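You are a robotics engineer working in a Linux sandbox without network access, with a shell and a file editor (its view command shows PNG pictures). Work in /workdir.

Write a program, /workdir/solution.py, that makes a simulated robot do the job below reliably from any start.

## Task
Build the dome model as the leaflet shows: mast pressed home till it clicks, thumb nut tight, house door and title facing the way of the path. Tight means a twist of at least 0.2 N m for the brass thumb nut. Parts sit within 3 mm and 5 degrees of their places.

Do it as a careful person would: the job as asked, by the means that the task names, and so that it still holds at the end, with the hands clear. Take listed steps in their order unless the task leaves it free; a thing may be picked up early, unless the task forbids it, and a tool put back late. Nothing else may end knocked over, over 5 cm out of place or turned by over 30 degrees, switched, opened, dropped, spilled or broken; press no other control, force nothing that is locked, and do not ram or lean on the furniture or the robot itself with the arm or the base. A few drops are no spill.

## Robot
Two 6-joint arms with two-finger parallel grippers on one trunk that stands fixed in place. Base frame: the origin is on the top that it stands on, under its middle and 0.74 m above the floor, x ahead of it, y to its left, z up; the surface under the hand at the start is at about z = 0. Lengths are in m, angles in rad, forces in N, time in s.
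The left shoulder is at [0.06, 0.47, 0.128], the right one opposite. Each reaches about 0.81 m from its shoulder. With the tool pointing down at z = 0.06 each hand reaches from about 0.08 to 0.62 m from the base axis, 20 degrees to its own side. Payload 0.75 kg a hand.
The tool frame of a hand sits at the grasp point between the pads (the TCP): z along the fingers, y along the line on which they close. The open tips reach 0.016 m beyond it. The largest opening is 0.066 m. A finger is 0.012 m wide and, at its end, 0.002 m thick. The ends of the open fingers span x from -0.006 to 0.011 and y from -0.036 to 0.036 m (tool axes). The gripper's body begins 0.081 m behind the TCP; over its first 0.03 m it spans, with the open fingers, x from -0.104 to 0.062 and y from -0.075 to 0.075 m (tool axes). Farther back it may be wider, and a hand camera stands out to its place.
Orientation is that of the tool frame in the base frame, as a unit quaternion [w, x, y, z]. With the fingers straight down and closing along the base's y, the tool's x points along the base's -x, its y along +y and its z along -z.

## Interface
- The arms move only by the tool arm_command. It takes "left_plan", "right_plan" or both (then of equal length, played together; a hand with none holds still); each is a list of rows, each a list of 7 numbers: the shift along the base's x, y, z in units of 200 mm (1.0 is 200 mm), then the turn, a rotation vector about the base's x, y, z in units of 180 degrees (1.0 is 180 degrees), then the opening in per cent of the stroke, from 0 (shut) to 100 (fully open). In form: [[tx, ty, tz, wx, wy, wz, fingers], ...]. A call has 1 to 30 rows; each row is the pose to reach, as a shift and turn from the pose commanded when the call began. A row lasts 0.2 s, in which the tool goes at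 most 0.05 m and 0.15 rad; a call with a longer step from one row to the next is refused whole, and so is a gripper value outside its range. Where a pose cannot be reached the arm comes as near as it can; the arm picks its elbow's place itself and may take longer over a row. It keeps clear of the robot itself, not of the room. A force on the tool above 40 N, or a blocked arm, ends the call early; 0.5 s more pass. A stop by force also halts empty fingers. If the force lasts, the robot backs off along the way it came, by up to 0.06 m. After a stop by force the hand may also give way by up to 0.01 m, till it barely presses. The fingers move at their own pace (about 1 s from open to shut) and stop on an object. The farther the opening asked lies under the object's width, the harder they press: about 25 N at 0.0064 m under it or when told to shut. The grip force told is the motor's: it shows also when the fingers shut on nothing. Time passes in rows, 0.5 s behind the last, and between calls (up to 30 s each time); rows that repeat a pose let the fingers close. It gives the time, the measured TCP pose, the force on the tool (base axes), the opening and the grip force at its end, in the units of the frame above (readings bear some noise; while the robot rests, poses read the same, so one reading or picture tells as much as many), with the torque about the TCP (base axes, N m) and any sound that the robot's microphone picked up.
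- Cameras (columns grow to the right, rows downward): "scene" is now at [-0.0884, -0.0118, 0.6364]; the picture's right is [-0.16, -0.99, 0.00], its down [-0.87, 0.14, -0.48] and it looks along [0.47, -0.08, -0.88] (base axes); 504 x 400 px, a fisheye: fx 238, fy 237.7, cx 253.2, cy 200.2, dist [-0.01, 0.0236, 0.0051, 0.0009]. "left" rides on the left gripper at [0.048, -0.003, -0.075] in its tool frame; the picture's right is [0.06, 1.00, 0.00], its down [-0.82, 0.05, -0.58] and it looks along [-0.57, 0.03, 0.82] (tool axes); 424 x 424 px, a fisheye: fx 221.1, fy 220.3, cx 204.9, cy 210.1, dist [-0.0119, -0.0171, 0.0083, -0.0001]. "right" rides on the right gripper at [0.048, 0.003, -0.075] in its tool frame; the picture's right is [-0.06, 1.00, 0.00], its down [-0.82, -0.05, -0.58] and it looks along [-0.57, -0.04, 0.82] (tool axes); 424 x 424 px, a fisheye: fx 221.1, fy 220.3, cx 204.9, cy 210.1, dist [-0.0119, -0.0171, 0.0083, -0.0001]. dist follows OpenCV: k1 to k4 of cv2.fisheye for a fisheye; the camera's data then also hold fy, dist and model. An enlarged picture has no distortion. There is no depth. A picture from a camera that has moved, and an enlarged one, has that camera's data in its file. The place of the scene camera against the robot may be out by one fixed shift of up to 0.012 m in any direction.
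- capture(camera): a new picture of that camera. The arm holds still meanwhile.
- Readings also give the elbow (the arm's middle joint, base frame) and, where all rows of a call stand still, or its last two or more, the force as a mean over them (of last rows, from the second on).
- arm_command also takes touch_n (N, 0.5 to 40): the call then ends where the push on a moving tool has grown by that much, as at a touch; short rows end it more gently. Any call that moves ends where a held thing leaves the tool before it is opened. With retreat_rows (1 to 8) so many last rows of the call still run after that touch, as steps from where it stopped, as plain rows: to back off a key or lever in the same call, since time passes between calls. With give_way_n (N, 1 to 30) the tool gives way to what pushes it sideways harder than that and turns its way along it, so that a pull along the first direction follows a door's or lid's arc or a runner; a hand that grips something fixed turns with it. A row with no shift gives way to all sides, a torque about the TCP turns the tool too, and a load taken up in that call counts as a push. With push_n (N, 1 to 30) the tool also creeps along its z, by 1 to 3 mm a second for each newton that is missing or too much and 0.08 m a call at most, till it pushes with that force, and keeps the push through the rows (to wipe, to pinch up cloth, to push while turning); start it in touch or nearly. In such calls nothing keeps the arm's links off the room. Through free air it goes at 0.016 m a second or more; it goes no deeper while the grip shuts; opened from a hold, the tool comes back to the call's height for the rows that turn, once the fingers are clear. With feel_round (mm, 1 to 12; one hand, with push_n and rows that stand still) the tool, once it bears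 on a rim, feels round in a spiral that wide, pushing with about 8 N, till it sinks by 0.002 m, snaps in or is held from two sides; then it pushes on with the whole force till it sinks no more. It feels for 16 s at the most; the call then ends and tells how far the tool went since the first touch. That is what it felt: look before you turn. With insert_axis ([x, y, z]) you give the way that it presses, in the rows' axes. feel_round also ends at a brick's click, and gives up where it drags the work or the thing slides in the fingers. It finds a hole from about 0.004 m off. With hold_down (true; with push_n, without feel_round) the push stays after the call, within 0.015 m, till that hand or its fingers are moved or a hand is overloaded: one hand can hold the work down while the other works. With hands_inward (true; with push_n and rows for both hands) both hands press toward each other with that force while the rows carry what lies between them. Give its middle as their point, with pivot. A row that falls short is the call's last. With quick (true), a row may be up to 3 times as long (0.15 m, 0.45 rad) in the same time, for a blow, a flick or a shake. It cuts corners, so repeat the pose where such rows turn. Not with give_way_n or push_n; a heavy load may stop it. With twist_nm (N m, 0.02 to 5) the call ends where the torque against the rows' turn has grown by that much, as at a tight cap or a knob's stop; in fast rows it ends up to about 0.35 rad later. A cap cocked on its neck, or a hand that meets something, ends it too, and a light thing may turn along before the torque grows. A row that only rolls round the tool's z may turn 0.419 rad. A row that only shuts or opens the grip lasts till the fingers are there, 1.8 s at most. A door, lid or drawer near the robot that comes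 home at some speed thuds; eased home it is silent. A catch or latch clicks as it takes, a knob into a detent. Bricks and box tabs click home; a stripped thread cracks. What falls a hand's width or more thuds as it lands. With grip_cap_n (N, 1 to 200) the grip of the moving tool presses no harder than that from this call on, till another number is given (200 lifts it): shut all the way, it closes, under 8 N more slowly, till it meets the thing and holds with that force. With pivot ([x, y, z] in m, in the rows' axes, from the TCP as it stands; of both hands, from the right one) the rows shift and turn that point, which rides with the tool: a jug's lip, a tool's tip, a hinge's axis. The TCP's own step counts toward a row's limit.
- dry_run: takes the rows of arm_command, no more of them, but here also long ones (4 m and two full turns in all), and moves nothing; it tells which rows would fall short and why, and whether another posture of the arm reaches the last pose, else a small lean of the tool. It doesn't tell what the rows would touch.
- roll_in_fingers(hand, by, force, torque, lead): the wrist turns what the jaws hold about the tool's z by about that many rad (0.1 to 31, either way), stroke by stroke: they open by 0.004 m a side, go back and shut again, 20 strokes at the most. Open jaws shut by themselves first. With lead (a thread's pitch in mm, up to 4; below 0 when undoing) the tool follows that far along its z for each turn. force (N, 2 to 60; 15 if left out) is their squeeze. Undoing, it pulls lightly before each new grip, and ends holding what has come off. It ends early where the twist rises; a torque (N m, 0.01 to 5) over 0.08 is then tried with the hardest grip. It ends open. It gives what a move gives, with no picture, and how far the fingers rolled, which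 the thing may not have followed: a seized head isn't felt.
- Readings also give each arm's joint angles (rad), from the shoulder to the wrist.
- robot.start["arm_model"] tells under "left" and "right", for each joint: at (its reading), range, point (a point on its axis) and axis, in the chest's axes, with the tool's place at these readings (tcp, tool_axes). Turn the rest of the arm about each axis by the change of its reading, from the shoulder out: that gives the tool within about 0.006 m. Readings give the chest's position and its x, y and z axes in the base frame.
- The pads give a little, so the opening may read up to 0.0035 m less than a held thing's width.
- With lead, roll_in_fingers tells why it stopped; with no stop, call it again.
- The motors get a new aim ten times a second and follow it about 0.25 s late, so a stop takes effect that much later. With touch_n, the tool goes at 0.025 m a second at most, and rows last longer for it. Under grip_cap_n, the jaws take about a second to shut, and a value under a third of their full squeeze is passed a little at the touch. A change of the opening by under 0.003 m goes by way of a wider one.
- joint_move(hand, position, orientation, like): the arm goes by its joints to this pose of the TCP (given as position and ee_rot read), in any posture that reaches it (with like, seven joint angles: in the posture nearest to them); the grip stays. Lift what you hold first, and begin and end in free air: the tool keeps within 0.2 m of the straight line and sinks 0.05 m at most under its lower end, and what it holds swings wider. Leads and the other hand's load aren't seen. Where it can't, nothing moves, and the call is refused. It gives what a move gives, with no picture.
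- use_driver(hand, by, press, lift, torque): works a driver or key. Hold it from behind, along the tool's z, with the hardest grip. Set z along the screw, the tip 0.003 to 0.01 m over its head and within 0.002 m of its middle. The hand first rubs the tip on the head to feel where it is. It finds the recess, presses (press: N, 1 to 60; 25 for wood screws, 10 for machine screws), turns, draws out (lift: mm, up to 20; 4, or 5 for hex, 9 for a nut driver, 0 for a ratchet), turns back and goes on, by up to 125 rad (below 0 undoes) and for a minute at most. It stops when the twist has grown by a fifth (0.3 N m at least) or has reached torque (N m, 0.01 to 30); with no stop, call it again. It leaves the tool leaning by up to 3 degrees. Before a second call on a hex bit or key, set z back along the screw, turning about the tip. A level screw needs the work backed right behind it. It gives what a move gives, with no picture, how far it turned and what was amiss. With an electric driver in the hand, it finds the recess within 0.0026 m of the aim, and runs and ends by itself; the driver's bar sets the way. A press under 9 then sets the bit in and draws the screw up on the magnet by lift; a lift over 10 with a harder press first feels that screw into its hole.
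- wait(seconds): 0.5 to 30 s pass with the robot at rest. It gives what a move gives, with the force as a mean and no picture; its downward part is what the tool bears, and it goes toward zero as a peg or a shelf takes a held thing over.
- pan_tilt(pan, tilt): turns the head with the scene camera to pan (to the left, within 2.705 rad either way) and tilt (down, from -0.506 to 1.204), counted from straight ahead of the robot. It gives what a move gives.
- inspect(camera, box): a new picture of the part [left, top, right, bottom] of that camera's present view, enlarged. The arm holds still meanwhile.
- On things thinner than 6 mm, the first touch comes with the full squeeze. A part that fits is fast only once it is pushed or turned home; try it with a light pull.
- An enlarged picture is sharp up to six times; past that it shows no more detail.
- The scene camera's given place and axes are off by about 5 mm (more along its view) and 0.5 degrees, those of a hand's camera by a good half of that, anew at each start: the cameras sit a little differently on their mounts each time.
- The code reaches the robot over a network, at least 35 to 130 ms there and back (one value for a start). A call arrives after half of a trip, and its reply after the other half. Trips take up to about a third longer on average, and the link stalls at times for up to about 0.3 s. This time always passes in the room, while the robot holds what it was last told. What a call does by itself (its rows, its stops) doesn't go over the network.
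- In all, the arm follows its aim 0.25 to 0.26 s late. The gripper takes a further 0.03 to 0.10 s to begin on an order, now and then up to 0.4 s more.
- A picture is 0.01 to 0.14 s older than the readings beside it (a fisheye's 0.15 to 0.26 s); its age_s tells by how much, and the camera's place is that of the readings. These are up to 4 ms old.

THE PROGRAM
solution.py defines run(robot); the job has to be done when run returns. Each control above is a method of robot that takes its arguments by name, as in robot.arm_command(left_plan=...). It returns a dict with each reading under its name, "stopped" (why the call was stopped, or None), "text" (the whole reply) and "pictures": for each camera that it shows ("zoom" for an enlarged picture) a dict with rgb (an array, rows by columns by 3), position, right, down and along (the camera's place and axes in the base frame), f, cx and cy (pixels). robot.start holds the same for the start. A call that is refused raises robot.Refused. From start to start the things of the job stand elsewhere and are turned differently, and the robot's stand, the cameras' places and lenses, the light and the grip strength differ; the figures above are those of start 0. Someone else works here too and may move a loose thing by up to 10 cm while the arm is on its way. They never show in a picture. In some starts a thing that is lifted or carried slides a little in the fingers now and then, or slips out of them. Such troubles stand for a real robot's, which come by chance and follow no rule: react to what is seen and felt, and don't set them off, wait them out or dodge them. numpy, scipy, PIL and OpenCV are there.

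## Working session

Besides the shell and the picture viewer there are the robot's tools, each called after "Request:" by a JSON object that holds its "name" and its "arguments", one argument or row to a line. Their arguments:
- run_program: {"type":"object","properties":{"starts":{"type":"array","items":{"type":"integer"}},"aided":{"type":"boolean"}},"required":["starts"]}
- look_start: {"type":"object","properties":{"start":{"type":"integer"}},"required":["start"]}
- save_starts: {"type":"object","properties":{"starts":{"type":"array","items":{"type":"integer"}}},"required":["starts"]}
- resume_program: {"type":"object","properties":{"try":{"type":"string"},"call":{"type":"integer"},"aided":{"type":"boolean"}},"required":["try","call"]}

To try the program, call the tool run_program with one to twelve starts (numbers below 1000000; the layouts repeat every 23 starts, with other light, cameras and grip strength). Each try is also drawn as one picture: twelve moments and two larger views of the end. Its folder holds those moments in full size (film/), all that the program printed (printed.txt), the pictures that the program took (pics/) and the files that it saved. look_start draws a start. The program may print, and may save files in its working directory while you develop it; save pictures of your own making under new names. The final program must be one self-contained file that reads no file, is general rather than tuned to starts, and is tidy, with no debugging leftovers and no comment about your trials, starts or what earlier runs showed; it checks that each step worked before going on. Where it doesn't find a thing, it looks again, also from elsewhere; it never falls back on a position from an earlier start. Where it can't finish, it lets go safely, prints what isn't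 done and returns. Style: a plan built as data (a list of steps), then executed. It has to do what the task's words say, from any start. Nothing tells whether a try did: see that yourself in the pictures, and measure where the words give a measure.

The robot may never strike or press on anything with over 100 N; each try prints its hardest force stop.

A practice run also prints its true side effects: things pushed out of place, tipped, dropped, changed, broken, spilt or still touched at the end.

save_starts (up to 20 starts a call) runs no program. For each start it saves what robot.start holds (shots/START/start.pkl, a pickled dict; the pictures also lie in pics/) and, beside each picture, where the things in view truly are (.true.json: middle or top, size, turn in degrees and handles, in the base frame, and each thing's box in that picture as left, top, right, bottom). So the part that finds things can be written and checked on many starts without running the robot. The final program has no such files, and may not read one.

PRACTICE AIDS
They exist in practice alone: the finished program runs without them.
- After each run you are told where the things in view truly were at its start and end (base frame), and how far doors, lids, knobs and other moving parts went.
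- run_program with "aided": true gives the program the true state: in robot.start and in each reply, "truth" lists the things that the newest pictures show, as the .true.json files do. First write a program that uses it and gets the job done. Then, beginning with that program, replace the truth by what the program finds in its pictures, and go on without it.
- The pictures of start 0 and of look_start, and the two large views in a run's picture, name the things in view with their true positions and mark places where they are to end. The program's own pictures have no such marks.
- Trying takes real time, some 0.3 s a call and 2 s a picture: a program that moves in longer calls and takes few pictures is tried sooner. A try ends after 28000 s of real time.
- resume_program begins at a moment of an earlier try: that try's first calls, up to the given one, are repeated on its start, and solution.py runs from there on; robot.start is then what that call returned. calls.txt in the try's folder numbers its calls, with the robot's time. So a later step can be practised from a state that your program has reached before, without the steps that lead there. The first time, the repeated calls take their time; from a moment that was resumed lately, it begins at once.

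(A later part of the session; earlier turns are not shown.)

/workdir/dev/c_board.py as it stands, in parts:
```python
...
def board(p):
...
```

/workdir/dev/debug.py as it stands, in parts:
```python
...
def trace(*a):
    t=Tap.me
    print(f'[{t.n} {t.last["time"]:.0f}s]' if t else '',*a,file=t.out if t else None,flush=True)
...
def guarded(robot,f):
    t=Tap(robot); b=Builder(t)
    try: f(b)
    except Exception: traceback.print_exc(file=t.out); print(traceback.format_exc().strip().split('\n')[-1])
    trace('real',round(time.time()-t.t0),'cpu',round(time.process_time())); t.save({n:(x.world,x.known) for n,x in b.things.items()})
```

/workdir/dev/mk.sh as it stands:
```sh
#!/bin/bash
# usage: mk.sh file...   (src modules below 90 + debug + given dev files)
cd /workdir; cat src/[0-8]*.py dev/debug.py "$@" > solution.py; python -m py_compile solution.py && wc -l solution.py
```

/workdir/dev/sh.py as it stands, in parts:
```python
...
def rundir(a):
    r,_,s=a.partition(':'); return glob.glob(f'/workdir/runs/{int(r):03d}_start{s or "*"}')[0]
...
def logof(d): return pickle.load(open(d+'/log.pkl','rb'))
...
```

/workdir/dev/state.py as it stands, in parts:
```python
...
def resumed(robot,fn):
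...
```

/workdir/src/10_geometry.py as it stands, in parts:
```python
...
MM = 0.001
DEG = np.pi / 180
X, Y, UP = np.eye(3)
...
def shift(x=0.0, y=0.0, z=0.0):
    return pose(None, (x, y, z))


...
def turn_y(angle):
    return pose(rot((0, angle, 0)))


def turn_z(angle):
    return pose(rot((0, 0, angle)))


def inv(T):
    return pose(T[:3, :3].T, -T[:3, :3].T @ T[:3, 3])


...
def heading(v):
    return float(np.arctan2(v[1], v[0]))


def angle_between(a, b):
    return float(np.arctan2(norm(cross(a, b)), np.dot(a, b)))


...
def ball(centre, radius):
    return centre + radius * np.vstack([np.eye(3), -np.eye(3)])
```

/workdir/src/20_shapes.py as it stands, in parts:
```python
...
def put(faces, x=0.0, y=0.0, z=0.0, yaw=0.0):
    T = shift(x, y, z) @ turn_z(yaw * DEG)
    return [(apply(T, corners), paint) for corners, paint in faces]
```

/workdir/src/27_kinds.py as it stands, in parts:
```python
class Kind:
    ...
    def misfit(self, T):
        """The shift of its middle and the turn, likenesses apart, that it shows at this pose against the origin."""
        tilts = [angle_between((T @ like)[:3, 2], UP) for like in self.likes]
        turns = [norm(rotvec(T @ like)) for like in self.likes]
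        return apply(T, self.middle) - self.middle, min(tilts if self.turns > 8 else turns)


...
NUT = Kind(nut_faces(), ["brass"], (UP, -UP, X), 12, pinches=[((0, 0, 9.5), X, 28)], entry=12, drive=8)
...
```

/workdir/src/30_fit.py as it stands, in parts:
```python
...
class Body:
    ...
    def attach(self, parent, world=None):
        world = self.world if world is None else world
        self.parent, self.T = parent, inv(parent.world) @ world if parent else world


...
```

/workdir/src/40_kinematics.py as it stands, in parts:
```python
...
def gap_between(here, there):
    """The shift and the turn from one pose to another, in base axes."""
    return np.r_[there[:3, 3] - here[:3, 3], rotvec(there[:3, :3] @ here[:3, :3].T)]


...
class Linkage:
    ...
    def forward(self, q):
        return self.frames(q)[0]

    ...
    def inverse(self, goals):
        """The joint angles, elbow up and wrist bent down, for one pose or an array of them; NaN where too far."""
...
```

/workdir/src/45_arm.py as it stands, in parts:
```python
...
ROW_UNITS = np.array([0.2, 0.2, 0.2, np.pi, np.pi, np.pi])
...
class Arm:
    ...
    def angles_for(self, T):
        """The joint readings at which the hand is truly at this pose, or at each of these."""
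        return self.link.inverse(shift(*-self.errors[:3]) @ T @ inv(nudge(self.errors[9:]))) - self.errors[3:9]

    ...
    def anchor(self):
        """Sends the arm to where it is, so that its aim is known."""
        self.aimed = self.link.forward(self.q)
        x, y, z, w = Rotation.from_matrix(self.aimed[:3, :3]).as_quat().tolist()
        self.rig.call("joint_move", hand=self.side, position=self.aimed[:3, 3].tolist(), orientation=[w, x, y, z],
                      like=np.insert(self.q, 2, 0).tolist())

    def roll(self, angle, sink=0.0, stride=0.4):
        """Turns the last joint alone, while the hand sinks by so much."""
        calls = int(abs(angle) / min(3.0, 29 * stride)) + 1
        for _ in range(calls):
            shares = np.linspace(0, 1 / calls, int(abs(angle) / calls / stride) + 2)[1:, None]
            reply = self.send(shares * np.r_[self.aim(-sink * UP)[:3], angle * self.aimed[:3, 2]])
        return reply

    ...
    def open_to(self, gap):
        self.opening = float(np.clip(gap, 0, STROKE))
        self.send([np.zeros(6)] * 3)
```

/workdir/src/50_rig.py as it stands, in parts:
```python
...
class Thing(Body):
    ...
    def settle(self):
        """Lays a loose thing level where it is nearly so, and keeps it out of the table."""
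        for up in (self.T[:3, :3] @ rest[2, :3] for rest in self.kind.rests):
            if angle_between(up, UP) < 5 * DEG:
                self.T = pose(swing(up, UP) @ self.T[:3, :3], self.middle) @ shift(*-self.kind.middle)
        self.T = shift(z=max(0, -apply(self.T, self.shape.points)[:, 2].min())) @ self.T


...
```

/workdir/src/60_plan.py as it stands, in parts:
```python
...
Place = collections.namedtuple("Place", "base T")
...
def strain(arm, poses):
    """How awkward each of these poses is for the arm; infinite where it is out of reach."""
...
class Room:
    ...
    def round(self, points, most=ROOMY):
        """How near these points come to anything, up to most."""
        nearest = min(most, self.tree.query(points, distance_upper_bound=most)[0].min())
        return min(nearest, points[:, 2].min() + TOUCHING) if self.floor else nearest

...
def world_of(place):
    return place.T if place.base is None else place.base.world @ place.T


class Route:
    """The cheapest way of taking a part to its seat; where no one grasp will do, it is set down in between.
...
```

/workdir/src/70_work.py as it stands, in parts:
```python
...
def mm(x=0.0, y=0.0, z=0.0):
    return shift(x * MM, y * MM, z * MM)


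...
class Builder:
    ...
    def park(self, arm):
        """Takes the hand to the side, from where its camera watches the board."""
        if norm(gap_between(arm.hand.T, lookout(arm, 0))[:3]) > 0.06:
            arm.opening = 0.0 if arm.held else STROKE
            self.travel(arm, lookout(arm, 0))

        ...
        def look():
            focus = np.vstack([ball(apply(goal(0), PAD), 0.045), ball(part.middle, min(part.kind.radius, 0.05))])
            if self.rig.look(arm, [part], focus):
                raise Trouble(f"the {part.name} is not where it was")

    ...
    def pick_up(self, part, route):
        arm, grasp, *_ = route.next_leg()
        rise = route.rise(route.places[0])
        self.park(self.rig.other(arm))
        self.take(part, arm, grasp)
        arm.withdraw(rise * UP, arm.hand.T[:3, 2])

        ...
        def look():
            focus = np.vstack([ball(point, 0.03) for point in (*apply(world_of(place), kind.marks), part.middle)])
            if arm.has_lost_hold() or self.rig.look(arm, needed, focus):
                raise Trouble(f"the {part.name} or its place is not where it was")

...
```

```bash
cd /workdir/dev && cat > e8.py <<'E'

def run(robot):
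    def f(b):
        rig=b.rig; arm=rig.arms[1]; nut=b.things['nut']
        def st(tag):
            r=rig.robot.last; trace(tag,round(arm.q[5],3),r['right_moment'][2],r['right_grip_force'],round(arm.gap*1000,1),'lag',round(gap_between(arm.link.forward(arm.q),arm.aimed)[5]/DEG,2),r.get('heard'))
        b.park(arm); arm.anchor()
        nut.settle(); seat=Place(b.things['mast'],mm(z=139.4))
        b.pick_up(nut,Route(rig,nut,seat)); b.put(nut,Route(rig,nut,seat)); st('put')
        def see():
            m=rig.look(arm,[nut,seat.base],ball(nut.middle,0.04)); off,turn=NUT.misfit(inv(world_of(seat))@nut.world)
            trace('nut',m,off/MM,round(turn/DEG,1),'hand',(inv(world_of(seat))@arm.hand.T)[:3,3]/MM,round(angle_between(arm.hand.T[:3,2],-UP)/DEG,1),'board yaw',round(heading(b.board.T[:,0])/DEG,2))
            return off[2]
        h=see()
        for k in range(10):
            if h>1.5*MM: a=2.7-arm.q[5]; arm.roll(a,a/6.28*MM); st('turn')
            else:
                n=0
                while arm.q[5]<2.6:
                    m=abs(rig.robot.last['right_moment'][2]); arm.roll(0.15 if m<0.13 else 0.03); st('slow'); n+=m>0.13
                    if abs(rig.robot.last['right_moment'][2])>0.65 or n>40: see(); return
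            h=see()
            nut.attach(seat.base); arm.held=None; arm.open_to(.04)
            arm.roll(-2.7-arm.q[5]); arm.open_to(0); st('shut'); nut.attach(arm.hand); arm.held=nut
    resumed(robot,f)
E
./mk.sh dev/state.py dev/e8.py
```

```text
1904 solution.py
```

Request:
{"name": "resume_program", "arguments": {
  "try": "runs/020_start11",
  "call": 900,
  "aided": true
}}

```text
start 11: the program ran to its end; ended at 1198 s after 208 calls; force stops 0; side effects: site nut is still touched; picture: runs/022_start11/film.png
truly, at the start (base frame, m): site board middle [0.32, -0.076, 0.018], turned 176.0 degrees; plywood rib middle [0.245, 0.163, 0.074], turned -80.0 degrees; plywood rib middle [0.278, 0.169, 0.074], turned -80.0 degrees; plywood rib middle [0.312, 0.175, 0.074], turned -80.0 degrees; plywood rib middle [0.345, 0.181, 0.074], turned -80.0 degrees; plywood rib middle [0.379, 0.187, 0.074], turned -80.0 degrees; plywood rib middle [0.412, 0.193, 0.074], turned -80.0 degrees; plywood rib middle [0.445, 0.199, 0.074], turned -80.0 degrees; plywood rib middle [0.479, 0.205, 0.074], turned -80.0 degrees; green model tree middle [0.209, 0.342, 0.038], turned 44.0 degrees; green model tree middle [0.301, 0.421, 0.038], turned 85.0 degrees; red model tree middle [0.531, 0.398, 0.038], turned 46.0 degrees; title plate middle [0.297, 0.317, 0.026], turned -89.0 degrees; model house middle [0.299, -0.344, 0.023], turned -92.0 degrees; crown hub middle [0.335, -0.533, 0.009], turned 45.0 degrees; clamp disc middle [0.258, -0.421, 0.004], turned -107.0 degrees
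truly, at the end (base frame, m): site board middle [0.319, -0.077, 0.018], turned 176.0 degrees; plywood rib middle [0.338, -0.137, 0.085], turned -72.0 degrees; plywood rib middle [0.375, -0.105, 0.085], turned -27.0 degrees; plywood rib middle [0.291, -0.133, 0.085], turned -117.0 degrees; plywood rib middle [0.379, -0.057, 0.085], turned 19.0 degrees; plywood rib middle [0.259, -0.097, 0.085], turned -162.0 degrees; plywood rib middle [0.347, -0.021, 0.085], turned 63.0 degrees; plywood rib middle [0.262, -0.049, 0.085], turned 153.0 degrees; plywood rib middle [0.299, -0.017, 0.085], turned 108.0 degrees; green model tree middle [0.209, 0.342, 0.038], turned 44.0 degrees; green model tree middle [0.301, 0.421, 0.038], turned 85.0 degrees; red model tree middle [0.531, 0.398, 0.038], turned 46.0 degrees; title plate middle [0.297, 0.318, 0.026], turned -89.0 degrees; model house middle [0.322, -0.026, 0.043], turned 176.0 degrees; crown hub middle [0.319, -0.077, 0.142], turned 175.0 degrees; clamp disc middle [0.318, -0.077, 0.155], turned -51.0 degrees
```

```bash
cd /workdir/dev && python tr.py 22 -v | grep -v " creep\| line\| leg\| fit" | cut -c1-130 | awk '/ slow /{printf "%s/%s/%s/%s ", $3,$4,$6,$8; next} {print}'
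```

```text
== 022_start11
4 plan nut 0.64 [(0, 'r', 39, 0), (1, 'r', 39, 0)]
23 shut nut 26.1 [-0.4 0.2 -0.2 0.1 -0.5 -0.2]
24 plan nut 0.43 [(0, 'r', 76, 1), (1, 'r', 76, 0)]
45 lowered nut 6.1 [-0.2 0. 5.9 0.4]
45 put -0.005 0.05 25.4 26.1 lag -0.01 None
48 nut [] [-0.3 -0.1 5.6] 0.6 hand [0.1 0.4 26.7] 1.6 board yaw 175.83
49 turn 2.695 0.07 24.6 26.1 lag -0.32 None
52 nut [] [-0.2 -0.2 5.2] 0.6 hand [-0.1 -0.2 26.1] 1.7 board yaw 175.8
56 shut -2.691 -0.08 25.3 25.7 lag 0.29 None
58 turn 2.683 0.08 25.5 25.7 lag -0.59 None
61 nut [] [-0.4 0.1 4.2] 0.4 hand [-0.2 1.9 24.3] 1.1 board yaw 175.86
65 shut -2.691 -0.09 25.1 26.4 lag 0.46 None
67 turn 2.679 0.07 25.2 26.1 lag -0.58 None
70 nut [] [-0.4 0.4 3.3] 0.3 hand [-0.4 1.2 22.6] 1.0 board yaw 175.91
74 shut -2.691 -0.05 25.1 26.4 lag 0.25 None
76 turn 2.688 0.08 25.6 26.4 lag -0.4 None
79 nut [] [-0.5 0. 2.6] 0.4 hand [-0.4 1.2 22.1] 1.1 board yaw 175.93
83 shut -2.693 -0.05 24.9 26.1 lag 0.35 None
85 turn 2.683 0.06 25.0 25.7 lag -0.65 None
88 nut [] [-0.1 0.4 1.8] 0.3 hand [0. 0.3 21.3] 1.2 board yaw 175.93
92 shut -2.69 -0.02 24.1 26.1 lag 0.34 None
94 turn 2.679 0.11 25.3 25.7 lag -0.79 None
97 nut [] [-0.3 0.4 1. ] 0.4 hand [-0.1 1.2 20.8] 1.1 board yaw 175.92
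101 shut -2.69 -0.1 24.9 26.4 lag 0.39 None
-2.555/0.07/26.4/-0.48 -2.405/0.09/26.4/-0.49 -2.257/0.08/26.4/-0.58 -2.105/0.07/26.4/-0.51 -1.957/0.06/26.4/-0.6 -1.808/0.07/26.4/-0.66 -1.656/0.07/26.4/-0.55 -1.503/0.06/26.4/-0.37 -1.358/0.08/26.4/-0.67 -1.206/0.09/26.4/-0.55 -1.056/0.09/26.4/-0.54 -0.908/0.07/26.4/-0.66 -0.752/0.09/26.4/-0.32 -0.604/0.09/26.4/-0.46 -0.452/0.09/26.4/-0.33 -0.302/0.12/26.4/-0.32 -0.155/0.06/26.4/-0.49 0.0/0.1/26.4/-0.19 0.147/0.07/26.4/-0.35 0.298/0.06/26.1/-0.3 0.445/0.06/26.1/-0.46 0.597/0.09/26.1/-0.31 0.749/0.09/26.1/-0.19 0.899/0.09/26.1/-0.18 1.045/0.1/26.1/-0.42 1.194/0.08/26.1/-0.48 1.349/0.11/26.1/-0.18 1.496/0.1/26.1/-0.33 1.651/0.1/26.1/-0.05 1.798/0.08/26.1/-0.23 1.948/0.07/26.1/-0.23 2.098/0.09/26.1/-0.24 2.248/0.08/26.1/-0.23 2.4/0.08/26.1/-0.13 2.546/0.09/26.1/-0.36 2.698/0.03/26.1/-0.25 140 nut [] [0. 0.3 0.2] 0.5 hand [0.2 1.1 19.8] 1.0 board yaw 175.89
144 shut -2.688 -0.06 25.1 26.4 lag 0.55 None
-2.555/0.06/26.4/-0.43 -2.403/0.08/26.4/-0.36 -2.251/0.12/26.4/-0.31 -2.107/0.07/26.4/-0.67 -1.955/0.08/26.4/-0.53 -1.801/0.06/26.4/-0.31 -1.658/0.13/26.4/-0.73 -1.618/0.06/26.4/-0.14 -1.477/0.06/26.4/-0.68 -1.325/0.09/26.4/-0.56 -1.169/0.08/26.4/-0.2 -1.023/0.07/26.4/-0.42 -0.876/0.09/26.4/-0.58 -0.723/0.06/26.4/-0.4 -0.572/0.08/26.4/-0.33 -0.424/0.07/26.4/-0.47 -0.274/0.12/26.4/-0.45 -0.124/0.14/26.4/-0.46 -0.093/0.1/26.4/-0.4 0.058/0.15/26.4/-0.32 0.093/0.14/26.4/-0.03 0.117/0.16/26.4/-0.36 0.15/0.18/26.4/-0.19 0.18/0.15/26.4/-0.22 0.209/0.19/26.4/-0.27 0.239/0.19/26.4/-0.27 0.269/0.2/26.4/-0.27 0.3/0.22/26.4/-0.21 0.328/0.24/26.4/-0.33 0.358/0.26/26.4/-0.3 0.387/0.28/26.4/-0.36 0.417/0.21/26.4/-0.33 0.447/0.24/26.4/-0.33 0.482/0.23/26.4/-0.06 0.513/0.19/26.4/0.02 0.545/0.11/26.1/0.09 0.686/0.3/25.7/-0.45 0.714/0.28/25.7/-0.58 0.745/0.26/25.7/-0.52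 0.778/0.32/25.7/-0.37 0.801/0.34/25.7/-0.78 0.834/0.34/25.7/-0.58 0.866/0.33/25.7/-0.53 0.894/0.3/25.7/-0.65 0.927/0.31/25.7/-0.45 0.953/0.33/25.7/-0.69 0.988/0.33/25.7/-0.51 1.019/0.36/26.1/-0.43 1.049/0.16/25.7/-0.46 1.086/0.22/25.7/-0.16 1.107/0.3/25.7/-0.7 1.136/0.38/25.7/-0.78 1.169/0.26/25.4/-0.63 1.199/0.18/25.4/-0.64 1.232/0.25/25.1/-0.53 1.258/0.24/25.1/-0.79 1.286/0.23/25.1/-0.9 1.314/0.31/25.1/-1.06 1.346/0.3/25.1/-0.93 1.372/0.26/24.8/-1.15 1.408/0.31/24.8/-0.92 208 nut [] [0.1 0.1 -0.3] 1.5 hand [7.2 -2.6 19.4] 1.0 board yaw 176.04
208 real 296 cpu 10
```

```bash
cd /workdir/dev && python - <<'E'
from sh import *
L=logof(rundir('22'))[0]
for n,name,k,r in L:
    if 158<=n<=205 and 'right_position' in r: print(n,r['right_joint angles'][6],np.array(r['right_position'])*1000,r['right_wrist_force'],r['right_moment'],r['right_grip_force'],r['right_finger_gap'])
for run in ('20:0','20:6','20:11','20:13'):
    L=logof(rundir(run))[0]; print(run,[np.percentile([r[s+'_grip_force'] for n,name,k,r in L if s+'_grip_force' in r],90) for s in('left','right')])
E
python sh.py 22 500 138 139 140 206 207 208
```

```text
158 -0.723 [321.1 -76.1 175.8] [3.6, 4.2, -0.3] [-0.04, -0.07, 0.06] 25.0 0.0264
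159 -0.572 [321.3 -76.  175.9] [4.4, 3.3, 1.2] [-0.03, -0.1, 0.08] 25.0 0.0264
160 -0.424 [321.5 -76.  176. ] [3.0, 2.5, 0.5] [-0.07, -0.07, 0.07] 24.5 0.0264
161 -0.274 [321.7 -76.1 176. ] [1.8, 0.9, -1.5] [0.01, -0.15, 0.12] 24.8 0.0264
162 -0.124 [321.9 -76.4 176.1] [0.9, 0.5, 0.1] [-0.02, -0.16, 0.14] 24.9 0.0264
163 -0.093 [321.9 -76.4 176.1] [-0.5, -1.3, -1.0] [0.16, -0.22, 0.1] 24.3 0.0264
164 0.058 [322.1 -76.5 176.1] [3.0, 0.7, 0.7] [-0.08, -0.13, 0.15] 25.1 0.0264
165 0.093 [322.2 -76.5 176.1] [4.1, 4.6, -0.6] [-0.16, -0.02, 0.14] 24.8 0.0264
166 0.117 [322.2 -76.6 176.1] [2.1, 1.7, 0.6] [0.11, -0.21, 0.16] 25.0 0.0264
167 0.15 [322.2 -76.6 176.1] [4.0, 4.5, 0.0] [-0.17, -0.08, 0.18] 25.2 0.0264
168 0.18 [322.3 -76.6 176.1] [4.7, 5.0, -0.6] [-0.2, -0.08, 0.15] 24.8 0.0264
169 0.209 [322.3 -76.7 176.1] [3.6, 4.1, -0.7] [-0.2, -0.06, 0.19] 25.0 0.0264
170 0.239 [322.3 -76.7 176.1] [5.4, 5.0, -0.1] [-0.18, -0.04, 0.19] 25.5 0.0264
171 0.269 [322.3 -76.7 176.1] [4.3, 4.0, 0.5] [-0.15, -0.06, 0.2] 24.9 0.0264
172 0.3 [322.3 -76.8 176.1] [3.8, 3.4, -0.4] [-0.12, -0.04, 0.22] 25.4 0.0264
173 0.328 [322.3 -76.8 176.1] [4.2, 4.8, -0.5] [-0.08, -0.11, 0.24] 24.8 0.0264
174 0.358 [322.3 -76.9 176. ] [3.7, 4.7, 0.0] [-0.07, -0.12, 0.26] 25.3 0.0264
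175 0.387 [322.4 -77.  175.8] [3.3, 4.3, -0.3] [-0.03, -0.14, 0.28] 25.1 0.0264
176 0.417 [322.1 -77.2 175.8] [3.1, 2.8, -0.5] [-0.01, -0.15, 0.21] 24.4 0.0264
177 0.447 [321.9 -77.4 175.8] [1.4, 0.9, -0.7] [-0.02, -0.16, 0.24] 25.0 0.0264
178 0.482 [321.5 -77.7 175.8] [1.3, 0.6, 0.0] [0.01, -0.17, 0.23] 25.2 0.0264
179 0.513 [321.2 -77.8 175.8] [0.8, 0.1, -0.6] [-0.02, -0.14, 0.19] 24.9 0.0264
180 0.545 [320.7 -77.7 175.9] [0.5, -1.1, 0.2] [-0.01, -0.13, 0.11] 24.9 0.0261
181 0.686 [320.4 -77.6 175.9] [1.5, 1.6, -0.2] [-0.04, 0.03, 0.3] 24.6 0.0257
182 0.714 [320.  -77.8 175.9] [0.5, -0.1, -0.1] [0.02, -0.16, 0.28] 25.5 0.0257
183 0.745 [320.2 -77.6 175.9] [2.0, 1.6, 2.2] [-0.14, 0.08, 0.26] 24.8 0.0257
184 0.778 [320.1 -77.6 175.9] [3.5, 4.4, 5.1] [-0.24, 0.08, 0.32] 25.2 0.0257
185 0.801 [319.8 -77.8 175.9] [-0.4, -0.9, -0.6] [0.02, -0.13, 0.34] 24.5 0.0257
186 0.834 [319.6 -77.8 175.9] [0.5, -1.6, 0.9] [-0.04, -0.18, 0.34] 25.4 0.0257
187 0.866 [319.5 -77.7 176. ] [-0.2, -2.9, -0.8] [-0.12, -0.07, 0.33] 24.9 0.0257
188 0.894 [319.5 -77.7 176. ] [1.2, -1.1, -0.3] [-0.07, -0.14, 0.3] 25.0 0.0257
189 0.927 [319.2 -77.8 175.9] [-2.2, -4.4, -0.1] [-0.01, -0.18, 0.31] 24.9 0.0257
190 0.953 [319.2 -77.6 175.8] [1.3, 1.7, 0.8] [-0.22, 0.08, 0.33] 24.7 0.0257
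191 0.988 [318.9 -77.4 175.8] [2.8, 3.9, 3.3] [-0.22, 0.07, 0.33] 24.7 0.0257
192 1.019 [318.7 -77.3 175.7] [2.4, 4.0, 3.3] [-0.23, 0.1, 0.36] 25.3 0.0261
193 1.049 [318.3 -77.3 175.8] [-0.4, -0.4, -0.5] [-0.27, 0.13, 0.16] 25.4 0.0257
194 1.086 [317.7 -76.7 175.9] [-0.6, 1.0, 0.7] [-0.19, 0.01, 0.22] 24.8 0.0257
195 1.107 [317.4 -76.7 176. ] [-3.0, -3.0, 0.0] [0.01, -0.1, 0.3] 24.8 0.0257
196 1.136 [317.4 -76.4 175.9] [0.5, 0.5, 1.7] [-0.26, 0.09, 0.38] 24.8 0.0257
197 1.169 [317.2 -76.7 175.8] [-2.8, -2.5, -0.1] [-0.02, -0.06, 0.26] 24.9 0.0254
198 1.199 [317.  -76.3 175.7] [-1.5, -0.3, 0.5] [-0.24, 0.03, 0.18] 25.6 0.0254
199 1.232 [316.5 -76.  175.8] [-3.8, -3.7, 0.4] [-0.03, -0.06, 0.25] 24.9 0.0251
200 1.258 [316.4 -75.7 175.7] [-0.3, 2.8, 0.9] [-0.25, -0.01, 0.24] 25.1 0.0251
201 1.286 [316.  -75.6 175.8] [-2.9, -2.8, -0.1] [-0.08, -0.05, 0.23] 24.5 0.0251
202 1.314 [315.7 -75.3 175.7] [-0.1, 3.1, 1.1] [-0.28, 0.07, 0.31] 25.3 0.0251
203 1.346 [315.4 -75.2 175.7] [-1.6, -0.9, 0.9] [-0.08, -0.06, 0.3] 24.5 0.0251
204 1.372 [315.2 -74.9 175.9] [-0.4, 1.9, 0.8] [-0.22, -0.02, 0.26] 24.3 0.0248
205 1.408 [314.9 -74.5 175.9] [0.0, 2.6, 1.0] [-0.15, 0.17, 0.31] 24.7 0.0248
20:0 [np.float64(25.1), np.float64(25.1)]
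20:6 [np.float64(32.1), np.float64(31.6)]
20:11 [np.float64(25.0), np.float64(25.1)]
20:13 [np.float64(24.9), np.float64(25.2)]
```

View /workdir/v/a.png

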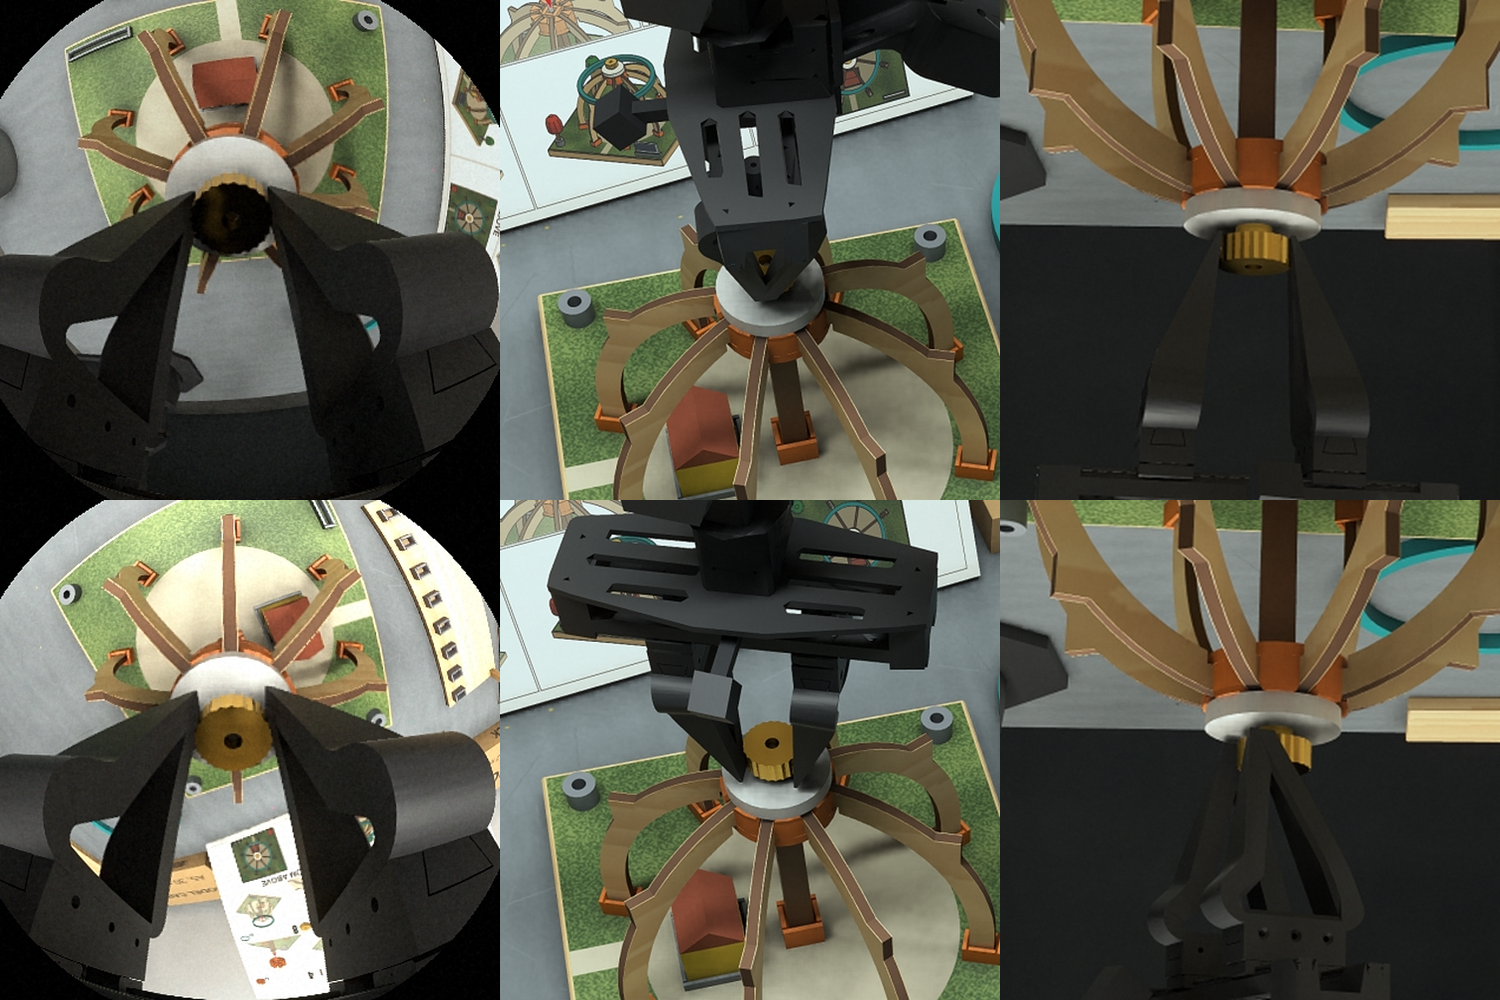

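```bash
cd /workdir/dev && python - <<'E'
from sh import *
for run,n0 in (('20:6',40),('20:13',40),('20:13',1281)):
    d=rundir(run); L=logof(d)[0]; r=[x for x in L if x[0]==n0][0][3]
    print({a:b for a,b in r.items() if not a.startswith(('left','chest','head','text','truth','time'))})
E
cat > e9.py <<'E'

def run(robot):
    def f(b):
        rig=b.rig; rng=np.random.default_rng(1); out=[]
        for arm in rig.arms: b.park(arm)
        arm=rig.arms[1]; arm.anchor(); here=arm.aimed
        while len(out)<900:
            k=len(out)%3
            c,r=((arm.link.shoulder[:2],rng.uniform(.1,.24)),((0,0),rng.uniform(.07,.22)),((.2,-.15),rng.uniform(0,.3)))[k]; a=rng.uniform(-1.7,1.7)
            T=shift(c[0]+r*np.cos(a),c[1]+r*np.sin(a),rng.uniform(.015,.14))@turn_z(rng.uniform(-np.pi,np.pi))@turn_y(np.pi-rng.choice([0,0,10,20,30,45,60])*DEG)@turn_z(rng.uniform(-np.pi,np.pi))
            if strain(arm,T)==np.inf: continue
            q=arm.angles_for(T); mid=shift(.3,-.25,.2)@turn_y(np.pi); qm=arm.angles_for(mid)
            path=[arm.link.forward(x) for x in [*np.linspace(arm.q,qm,4)[1:],*np.linspace(qm,q,13)[1:]]]
            rows=[[*(gap_between(here,P)/ROW_UNITS).tolist(),float(rng.choice([30,100]))] for P in path]
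            try: rep=robot.dry_run(right_plan=rows)
            except robot.Refused as e: rep={'text':'REF '+str(e)}
            out.append((T,q,[arm.link.inverse(P) for P in path],{k:v for k,v in rep.items() if k!='pictures'}))
        pickle.dump(out,open('dry.pkl','wb'))
    guarded(robot,f)
E
./mk.sh dev/e9.py
```

```text
{'stopped': None, 'right_position': [0.1871, -0.3524, 0.0451], 'right_ee_rot': [0.013, 0.392, 0.92, -0.008], 'right_wrist_force': [0.6, 0.8, 2.1], 'right_moment': [-0.01, 0.05, -0.01], 'right_finger_gap': 0.0659, 'right_grip_force': 0.1, 'right_joint angles': [0.782, -0.407, 0.0, 2.632, -0.038, 0.923, 1.609], 'right_elbow': [0.0151, -0.5152, 0.4268], 'right hand out of reach, approached as far as the arm can': "row 1 (row 1: the arm would meet the robot's body; short by 0.003 m and 0.0 rad)", "right joints allow a turn about the tool's z of": [0.0, 0.0]}
{'stopped': None, 'right_position': [0.2078, -0.4822, 0.0453], 'right_ee_rot': [-0.052, 0.248, 0.967, 0.041], 'right_wrist_force': [-0.5, -0.2, 2.2], 'right_moment': [-0.03, 0.02, 0.02], 'right_finger_gap': 0.0551, 'right_grip_force': 0.2, 'right_joint angles': [-0.201, -0.431, 0.0, 2.655, 0.101, 1.021, 0.244], 'right_elbow': [-0.0099, -0.4559, 0.4249], 'right hand out of reach, approached as far as the arm can': "row 1 (row 1: the arm would meet the robot's body; short by 0.003 m and 0.0 rad)", "right joints allow a turn about the tool's z of": [0.0, -1.047]}
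{'stopped': None, 'right_position': [0.0735, -0.0541, 0.0284], 'right_ee_rot': [-0.014, 0.725, -0.688, -0.032], 'right_wrist_force': [0.2, -0.7, 1.7], 'right_moment': [-0.08, -0.04, 0.05], 'right_finger_gap': 0.0478, 'right_grip_force': 0.0, 'right_joint angles': [1.525, 0.328, 0.0, 1.826, 0.037, 0.925, -0.119], 'right_elbow': [0.0671, -0.317, 0.393], 'right hand out of reach, approached as far as the arm can': "row 1 (row 1: the arm would meet the robot's body; short by 0.003 m and 0.0 rad)", "right joints allow a turn about the tool's z of": [0.0, -0.349]}
1870 solution.py
```

Request:
{"name": "run_program", "arguments": {
  "starts": [6],
  "aided": true
}}

```text
start 6: the program ran to its end; ended at 80 s after 905 calls; force stops 0; side effects: none; picture: runs/023_start6/film.png
truly, at the start (base frame, m): site board middle [0.35, 0.016, 0.018], turned -84.0 degrees; plywood rib middle [0.179, 0.272, 0.074], turned -93.0 degrees; plywood rib middle [0.213, 0.27, 0.074], turned -93.0 degrees; plywood rib middle [0.247, 0.268, 0.074], turned -93.0 degrees; plywood rib middle [0.281, 0.266, 0.074], turned -93.0 degrees; plywood rib middle [0.315, 0.264, 0.074], turned -93.0 degrees; plywood rib middle [0.349, 0.263, 0.074], turned -93.0 degrees; plywood rib middle [0.383, 0.261, 0.074], turned -93.0 degrees; plywood rib middle [0.417, 0.259, 0.074], turned -93.0 degrees; green model tree middle [0.161, 0.377, 0.038], turned -63.0 degrees; green model tree middle [0.25, 0.468, 0.038], turned 177.0 degrees; red model tree middle [0.326, 0.517, 0.038], turned 25.0 degrees; title plate middle [0.255, 0.38, 0.026], turned -89.0 degrees; model house middle [0.183, -0.348, 0.023], turned -139.0 degrees; crown hub middle [0.11, -0.232, 0.009], turned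 -28.0 degrees; clamp disc middle [0.242, -0.228, 0.004], turned -46.0 degrees
truly, at the end (base frame, m): site board middle [0.35, 0.016, 0.018], turned -84.0 degrees; plywood rib middle [0.179, 0.272, 0.074], turned -93.0 degrees; plywood rib middle [0.213, 0.27, 0.074], turned -93.0 degrees; plywood rib middle [0.247, 0.268, 0.074], turned -93.0 degrees; plywood rib middle [0.281, 0.266, 0.074], turned -93.0 degrees; plywood rib middle [0.315, 0.264, 0.074], turned -93.0 degrees; plywood rib middle [0.349, 0.263, 0.074], turned -93.0 degrees; plywood rib middle [0.383, 0.261, 0.074], turned -93.0 degrees; plywood rib middle [0.417, 0.259, 0.074], turned -93.0 degrees; green model tree middle [0.161, 0.377, 0.038], turned -63.0 degrees; green model tree middle [0.25, 0.468, 0.038], turned 177.0 degrees; red model tree middle [0.326, 0.517, 0.038], turned 25.0 degrees; title plate middle [0.255, 0.38, 0.026], turned -89.0 degrees; model house middle [0.183, -0.348, 0.023], turned -139.0 degrees; crown hub middle [0.11, -0.232, 0.009], turned -28.0 degrees; clamp disc middle [0.242, -0.228, 0.004], turned -46.0 degrees
```

```bash
cd /workdir && ls && wc -l src/* && ls dev && cat src/10_geometry.py src/27_kinds.py
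```

```text
__pycache__
dev
pics
runs
shots
solution.py
src
start0
v
  119 src/10_geometry.py
   91 src/20_shapes.py
  123 src/25_parts.py
   69 src/27_kinds.py
  255 src/30_fit.py
  118 src/35_find.py
   79 src/40_kinematics.py
  213 src/45_arm.py
  205 src/50_rig.py
  242 src/60_plan.py
  276 src/70_work.py
   29 src/80_steps.py
 1819 total
an1.py
an10.py
an11.py
an12.py
an2.py
an3.py
an4.py
an5.py
an6.py
an7.py
an8.py
an9.py
base0.py
base1.py
base2.py
c_board.py
c_finger.py
c_finger2.py
c_finger3.py
c_nut.py
c_parts.py
c_parts2.py
c_rack.py
cr.py
debug.py
e1.py
e2.py
e3.py
e4.py
e5.py
e6.py
e7.py
e8.py
e9.py
ed.py
kit.py
mk.sh
mont.py
old_handover.py.txt
ortho.py
p7.sh
res.py
sh.py
state.py
t1.py
t10.py
t2.py
t3.py
t4.py
t5.py
t6.py
t7.py
t8.py
t9.py
tr.py
import collections
import contextlib
import functools
import itertools
import operator

import cv2
import numpy as np
from scipy.linalg import block_diag
from scipy.spatial import cKDTree
from scipy.spatial.transform import Rotation

MM = 0.001
DEG = np.pi / 180
X, Y, UP = np.eye(3)
FIRST = operator.itemgetter(0)


# ---------------------------------------------------------------- geometry

def rot(vector):
    return cv2.Rodrigues(np.asarray(vector, float))[0]


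def rotvec(R):
    return Rotation.from_matrix(R[:3, :3]).as_rotvec()


def squared_up(axes):
    """The rotation whose columns are nearest to these three axes."""
    u, _, v = np.linalg.svd(np.array(axes, float).T)
    return u @ v


def cross(a, b):
    return np.array([a[1] * b[2] - a[2] * b[1], a[2] * b[0] - a[0] * b[2], a[0] * b[1] - a[1] * b[0]])


def pose(R=None, t=(0, 0, 0)):
    T = np.eye(4)
    T[:3, 3] = t
    if R is not None:
        T[:3, :3] = R[:3, :3]
    return T


def shift(x=0.0, y=0.0, z=0.0):
    return pose(None, (x, y, z))


def turn_x(angle):
    return pose(rot((angle, 0, 0)))


def turn_y(angle):
    return pose(rot((0, angle, 0)))


def turn_z(angle):
    return pose(rot((0, 0, angle)))


def inv(T):
    return pose(T[:3, :3].T, -T[:3, :3].T @ T[:3, 3])


def apply(T, points):
    return np.asarray(points, float) @ T[:3, :3].T + T[:3, 3]


def nudge(six):
    """The pose of a shift (first three numbers) and a rotation vector (last three)."""
    return pose(rot(six[3:]), six[:3])


def six_of(T):
    return np.r_[T[:3, 3], rotvec(T)]


def norm(v):
    return float(np.linalg.norm(v))


def unit(v):
    v = np.asarray(v, float)
    return v / np.maximum(np.linalg.norm(v, axis=-1, keepdims=True), 1e-12)


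def wrap(angle, period=2 * np.pi):
    return (angle + period / 2) % period - period / 2


def heading(v):
    return float(np.arctan2(v[1], v[0]))


def angle_between(a, b):
    return float(np.arctan2(norm(cross(a, b)), np.dot(a, b)))


def swing(a, b):
    """The smallest rotation that takes direction a to direction b."""
    return rot(unit(cross(a, b)) * angle_between(a, b))


def spread(xy, z, tilt, yaw):
    """The covariance of a pose in its own axes, from standard deviations in mm and degrees."""
    return np.diag([xy * MM, xy * MM, z * MM, tilt * DEG, tilt * DEG, yaw * DEG]) ** 2


def spread_about(T, cov):
    """The covariance of a body's pose in its own axes, from that of a frame which is at T on the body."""
    R = T[:3, :3]
    carry = np.block([[R, np.cross(T[:3, 3], R.T).T], [np.zeros((3, 3)), R]])
    return carry @ cov @ carry.T


def ball(centre, radius):
    return centre + radius * np.vstack([np.eye(3), -np.eye(3)])


class Kind:
    """What is known of one kind of thing, in its own axes and in mm.

    keys: the paints to search for. ups: the directions that may point up when it lies at rest; it may be set down
    with the first of them up. turns: how often it looks the same in one turn about z; flips: whether it does so
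    upside down. pinches: the ways to hold it, best first, each a point, the closing direction and the width.
    marks: the points that must meet their places as it goes in, to within play; entry: how far above its seat that
    begins; drive: how much of that is left to be pressed or screwed.
    """

    def __init__(self, faces, keys, ups=(UP,), turns=1, flips=False, pinches=(), marks=((0, 0, 0),), play=0.7,
                 entry=0, drive=0):
        self.shape, self.keys, self.turns = Shape(faces), keys, turns
        points = self.shape.points
        low, high = points.min(0), points.max(0)
        self.middle = (low + high) / 2
        self.radius = np.linalg.norm(points - self.middle, axis=1).max()
        self.rests = [self._resting(up) for up in ups]
        self.height = max(apply(rest, points)[:, 2].max() for rest in self.rests)
        sides = [np.eye(4)] + [shift(z=high[2]) @ turn_x(np.pi)] * flips
        self.likes = [turn_z(2 * np.pi * k / turns) @ side for k in range(turns) for side in sides]
        self.pinches = [(np.array(point) * MM, unit(axis), width * MM) for point, axis, width in pinches]
        self.marks, self.play, self.entry, self.drive = np.array(marks) * MM, play * MM, entry * MM, drive * MM

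    def _resting(self, up):
        """The pose in which it lies on the level z = 0 with its middle over the origin."""
        T = turn_x(np.pi) if up[2] == -1 else pose(swing(up, UP))
        return shift(*-apply(T, self.middle)[:2], -apply(T, self.shape.points)[:, 2].min()) @ T

    def yaws(self, rest, step):
        """Turns about the upright, that many degrees apart, in which it looks different as it lies thus."""
        if self is LEAFLET:
            return np.arange(-24, 25, 4) * DEG
        return np.arange(0, 360 / (self.turns if abs(rest[2, 2]) > 0.99 else 1) - 1, step) * DEG

    def misfit(self, T):
        """The shift of its middle and the turn, likenesses apart, that it shows at this pose against the origin."""
        tilts = [angle_between((T @ like)[:3, 2], UP) for like in self.likes]
        turns = [norm(rotvec(T @ like)) for like in self.likes]
        return apply(T, self.middle) - self.middle, min(tilts if self.turns > 8 else turns)


def leaflet_faces():
    return loft([apply(turn_y(32 * DEG), rectangle(1, 426, z)) for z in np.linspace(0, 302, 11)], "white")


BOARD = Kind(board_faces(), ["lawn", "sand"])
RACK = Kind(rack_faces(), ["pine", "burnt"])
HOLDER = Kind(holder_faces(), ["pine", "walnut"])
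LEAFLET = Kind(leaflet_faces(), ["white"])
HOUSE = Kind(house_faces(), ["roof", "yellow"], (UP, X, -X, Y, -Y),
             pinches=[((0, 0, 21), X, 44), ((0, 0, 21), Y, 36)], marks=rectangle(44, 36, 0), entry=6)
MAST = Kind(mast_faces(), ["walnut"], (X, UP), 4, pinches=[((0, 0, z), X, 14) for z in (95, 65, 35)], entry=16, drive=3.5)
HUB = Kind(hub_faces(), ["orange"], (UP, -UP), 4, pinches=[((0, 0, 10), X, 56), ((0, 0, 10), X + Y, 56)], entry=38)
RIB = Kind(rib_faces(), ["ply"], (Y, -Y),
           pinches=[((x, 0, z), Y, 6) for x, z in ((-21, 90), (-41, 104), (-8, 60), (-62, 116), (0, 35))]
           + [((-2, 0, 39), (1, 0, 0.16), 14), ((-46, 0, 106.5), (0.63, 0, 0.78), 14)],
           marks=[(0, 0, 0), (-82, 0, 118)], entry=13.5)
DISC = Kind(tube(26, 3.45, 0, 8, "white", bore="dark"), ["white"], turns=12, flips=True,
            pinches=[((0, 0, 4), X, 52)], entry=19.5)
NUT = Kind(nut_faces(), ["brass"], (UP, -UP, X), 12, pinches=[((0, 0, 9.5), X, 28)], entry=12, drive=8)
RING = Kind(tube(90, 80, 0, 10, "teal", 64), ["teal"], turns=16, flips=True,
            pinches=[((85, 0, 5), X, 10)], marks=circle(85, 0, 4), play=1.5, entry=10)
TITLE = Kind(title_faces(), ["white", "navy"], (UP, Y, -Y),
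             pinches=[((0, 0, 24), Y, 4), ((0, 0, 20), X, 60)], marks=[(-30, 0, 0), (30, 0, 0)], entry=8)
RED_TREE, GREEN_TREE = (Kind(tree_faces(paint), [paint], (X, UP, -UP), 9, pinches=[((0, 0, 51), Y, 35)], entry=13)
                        for paint in ("red", "green"))
```

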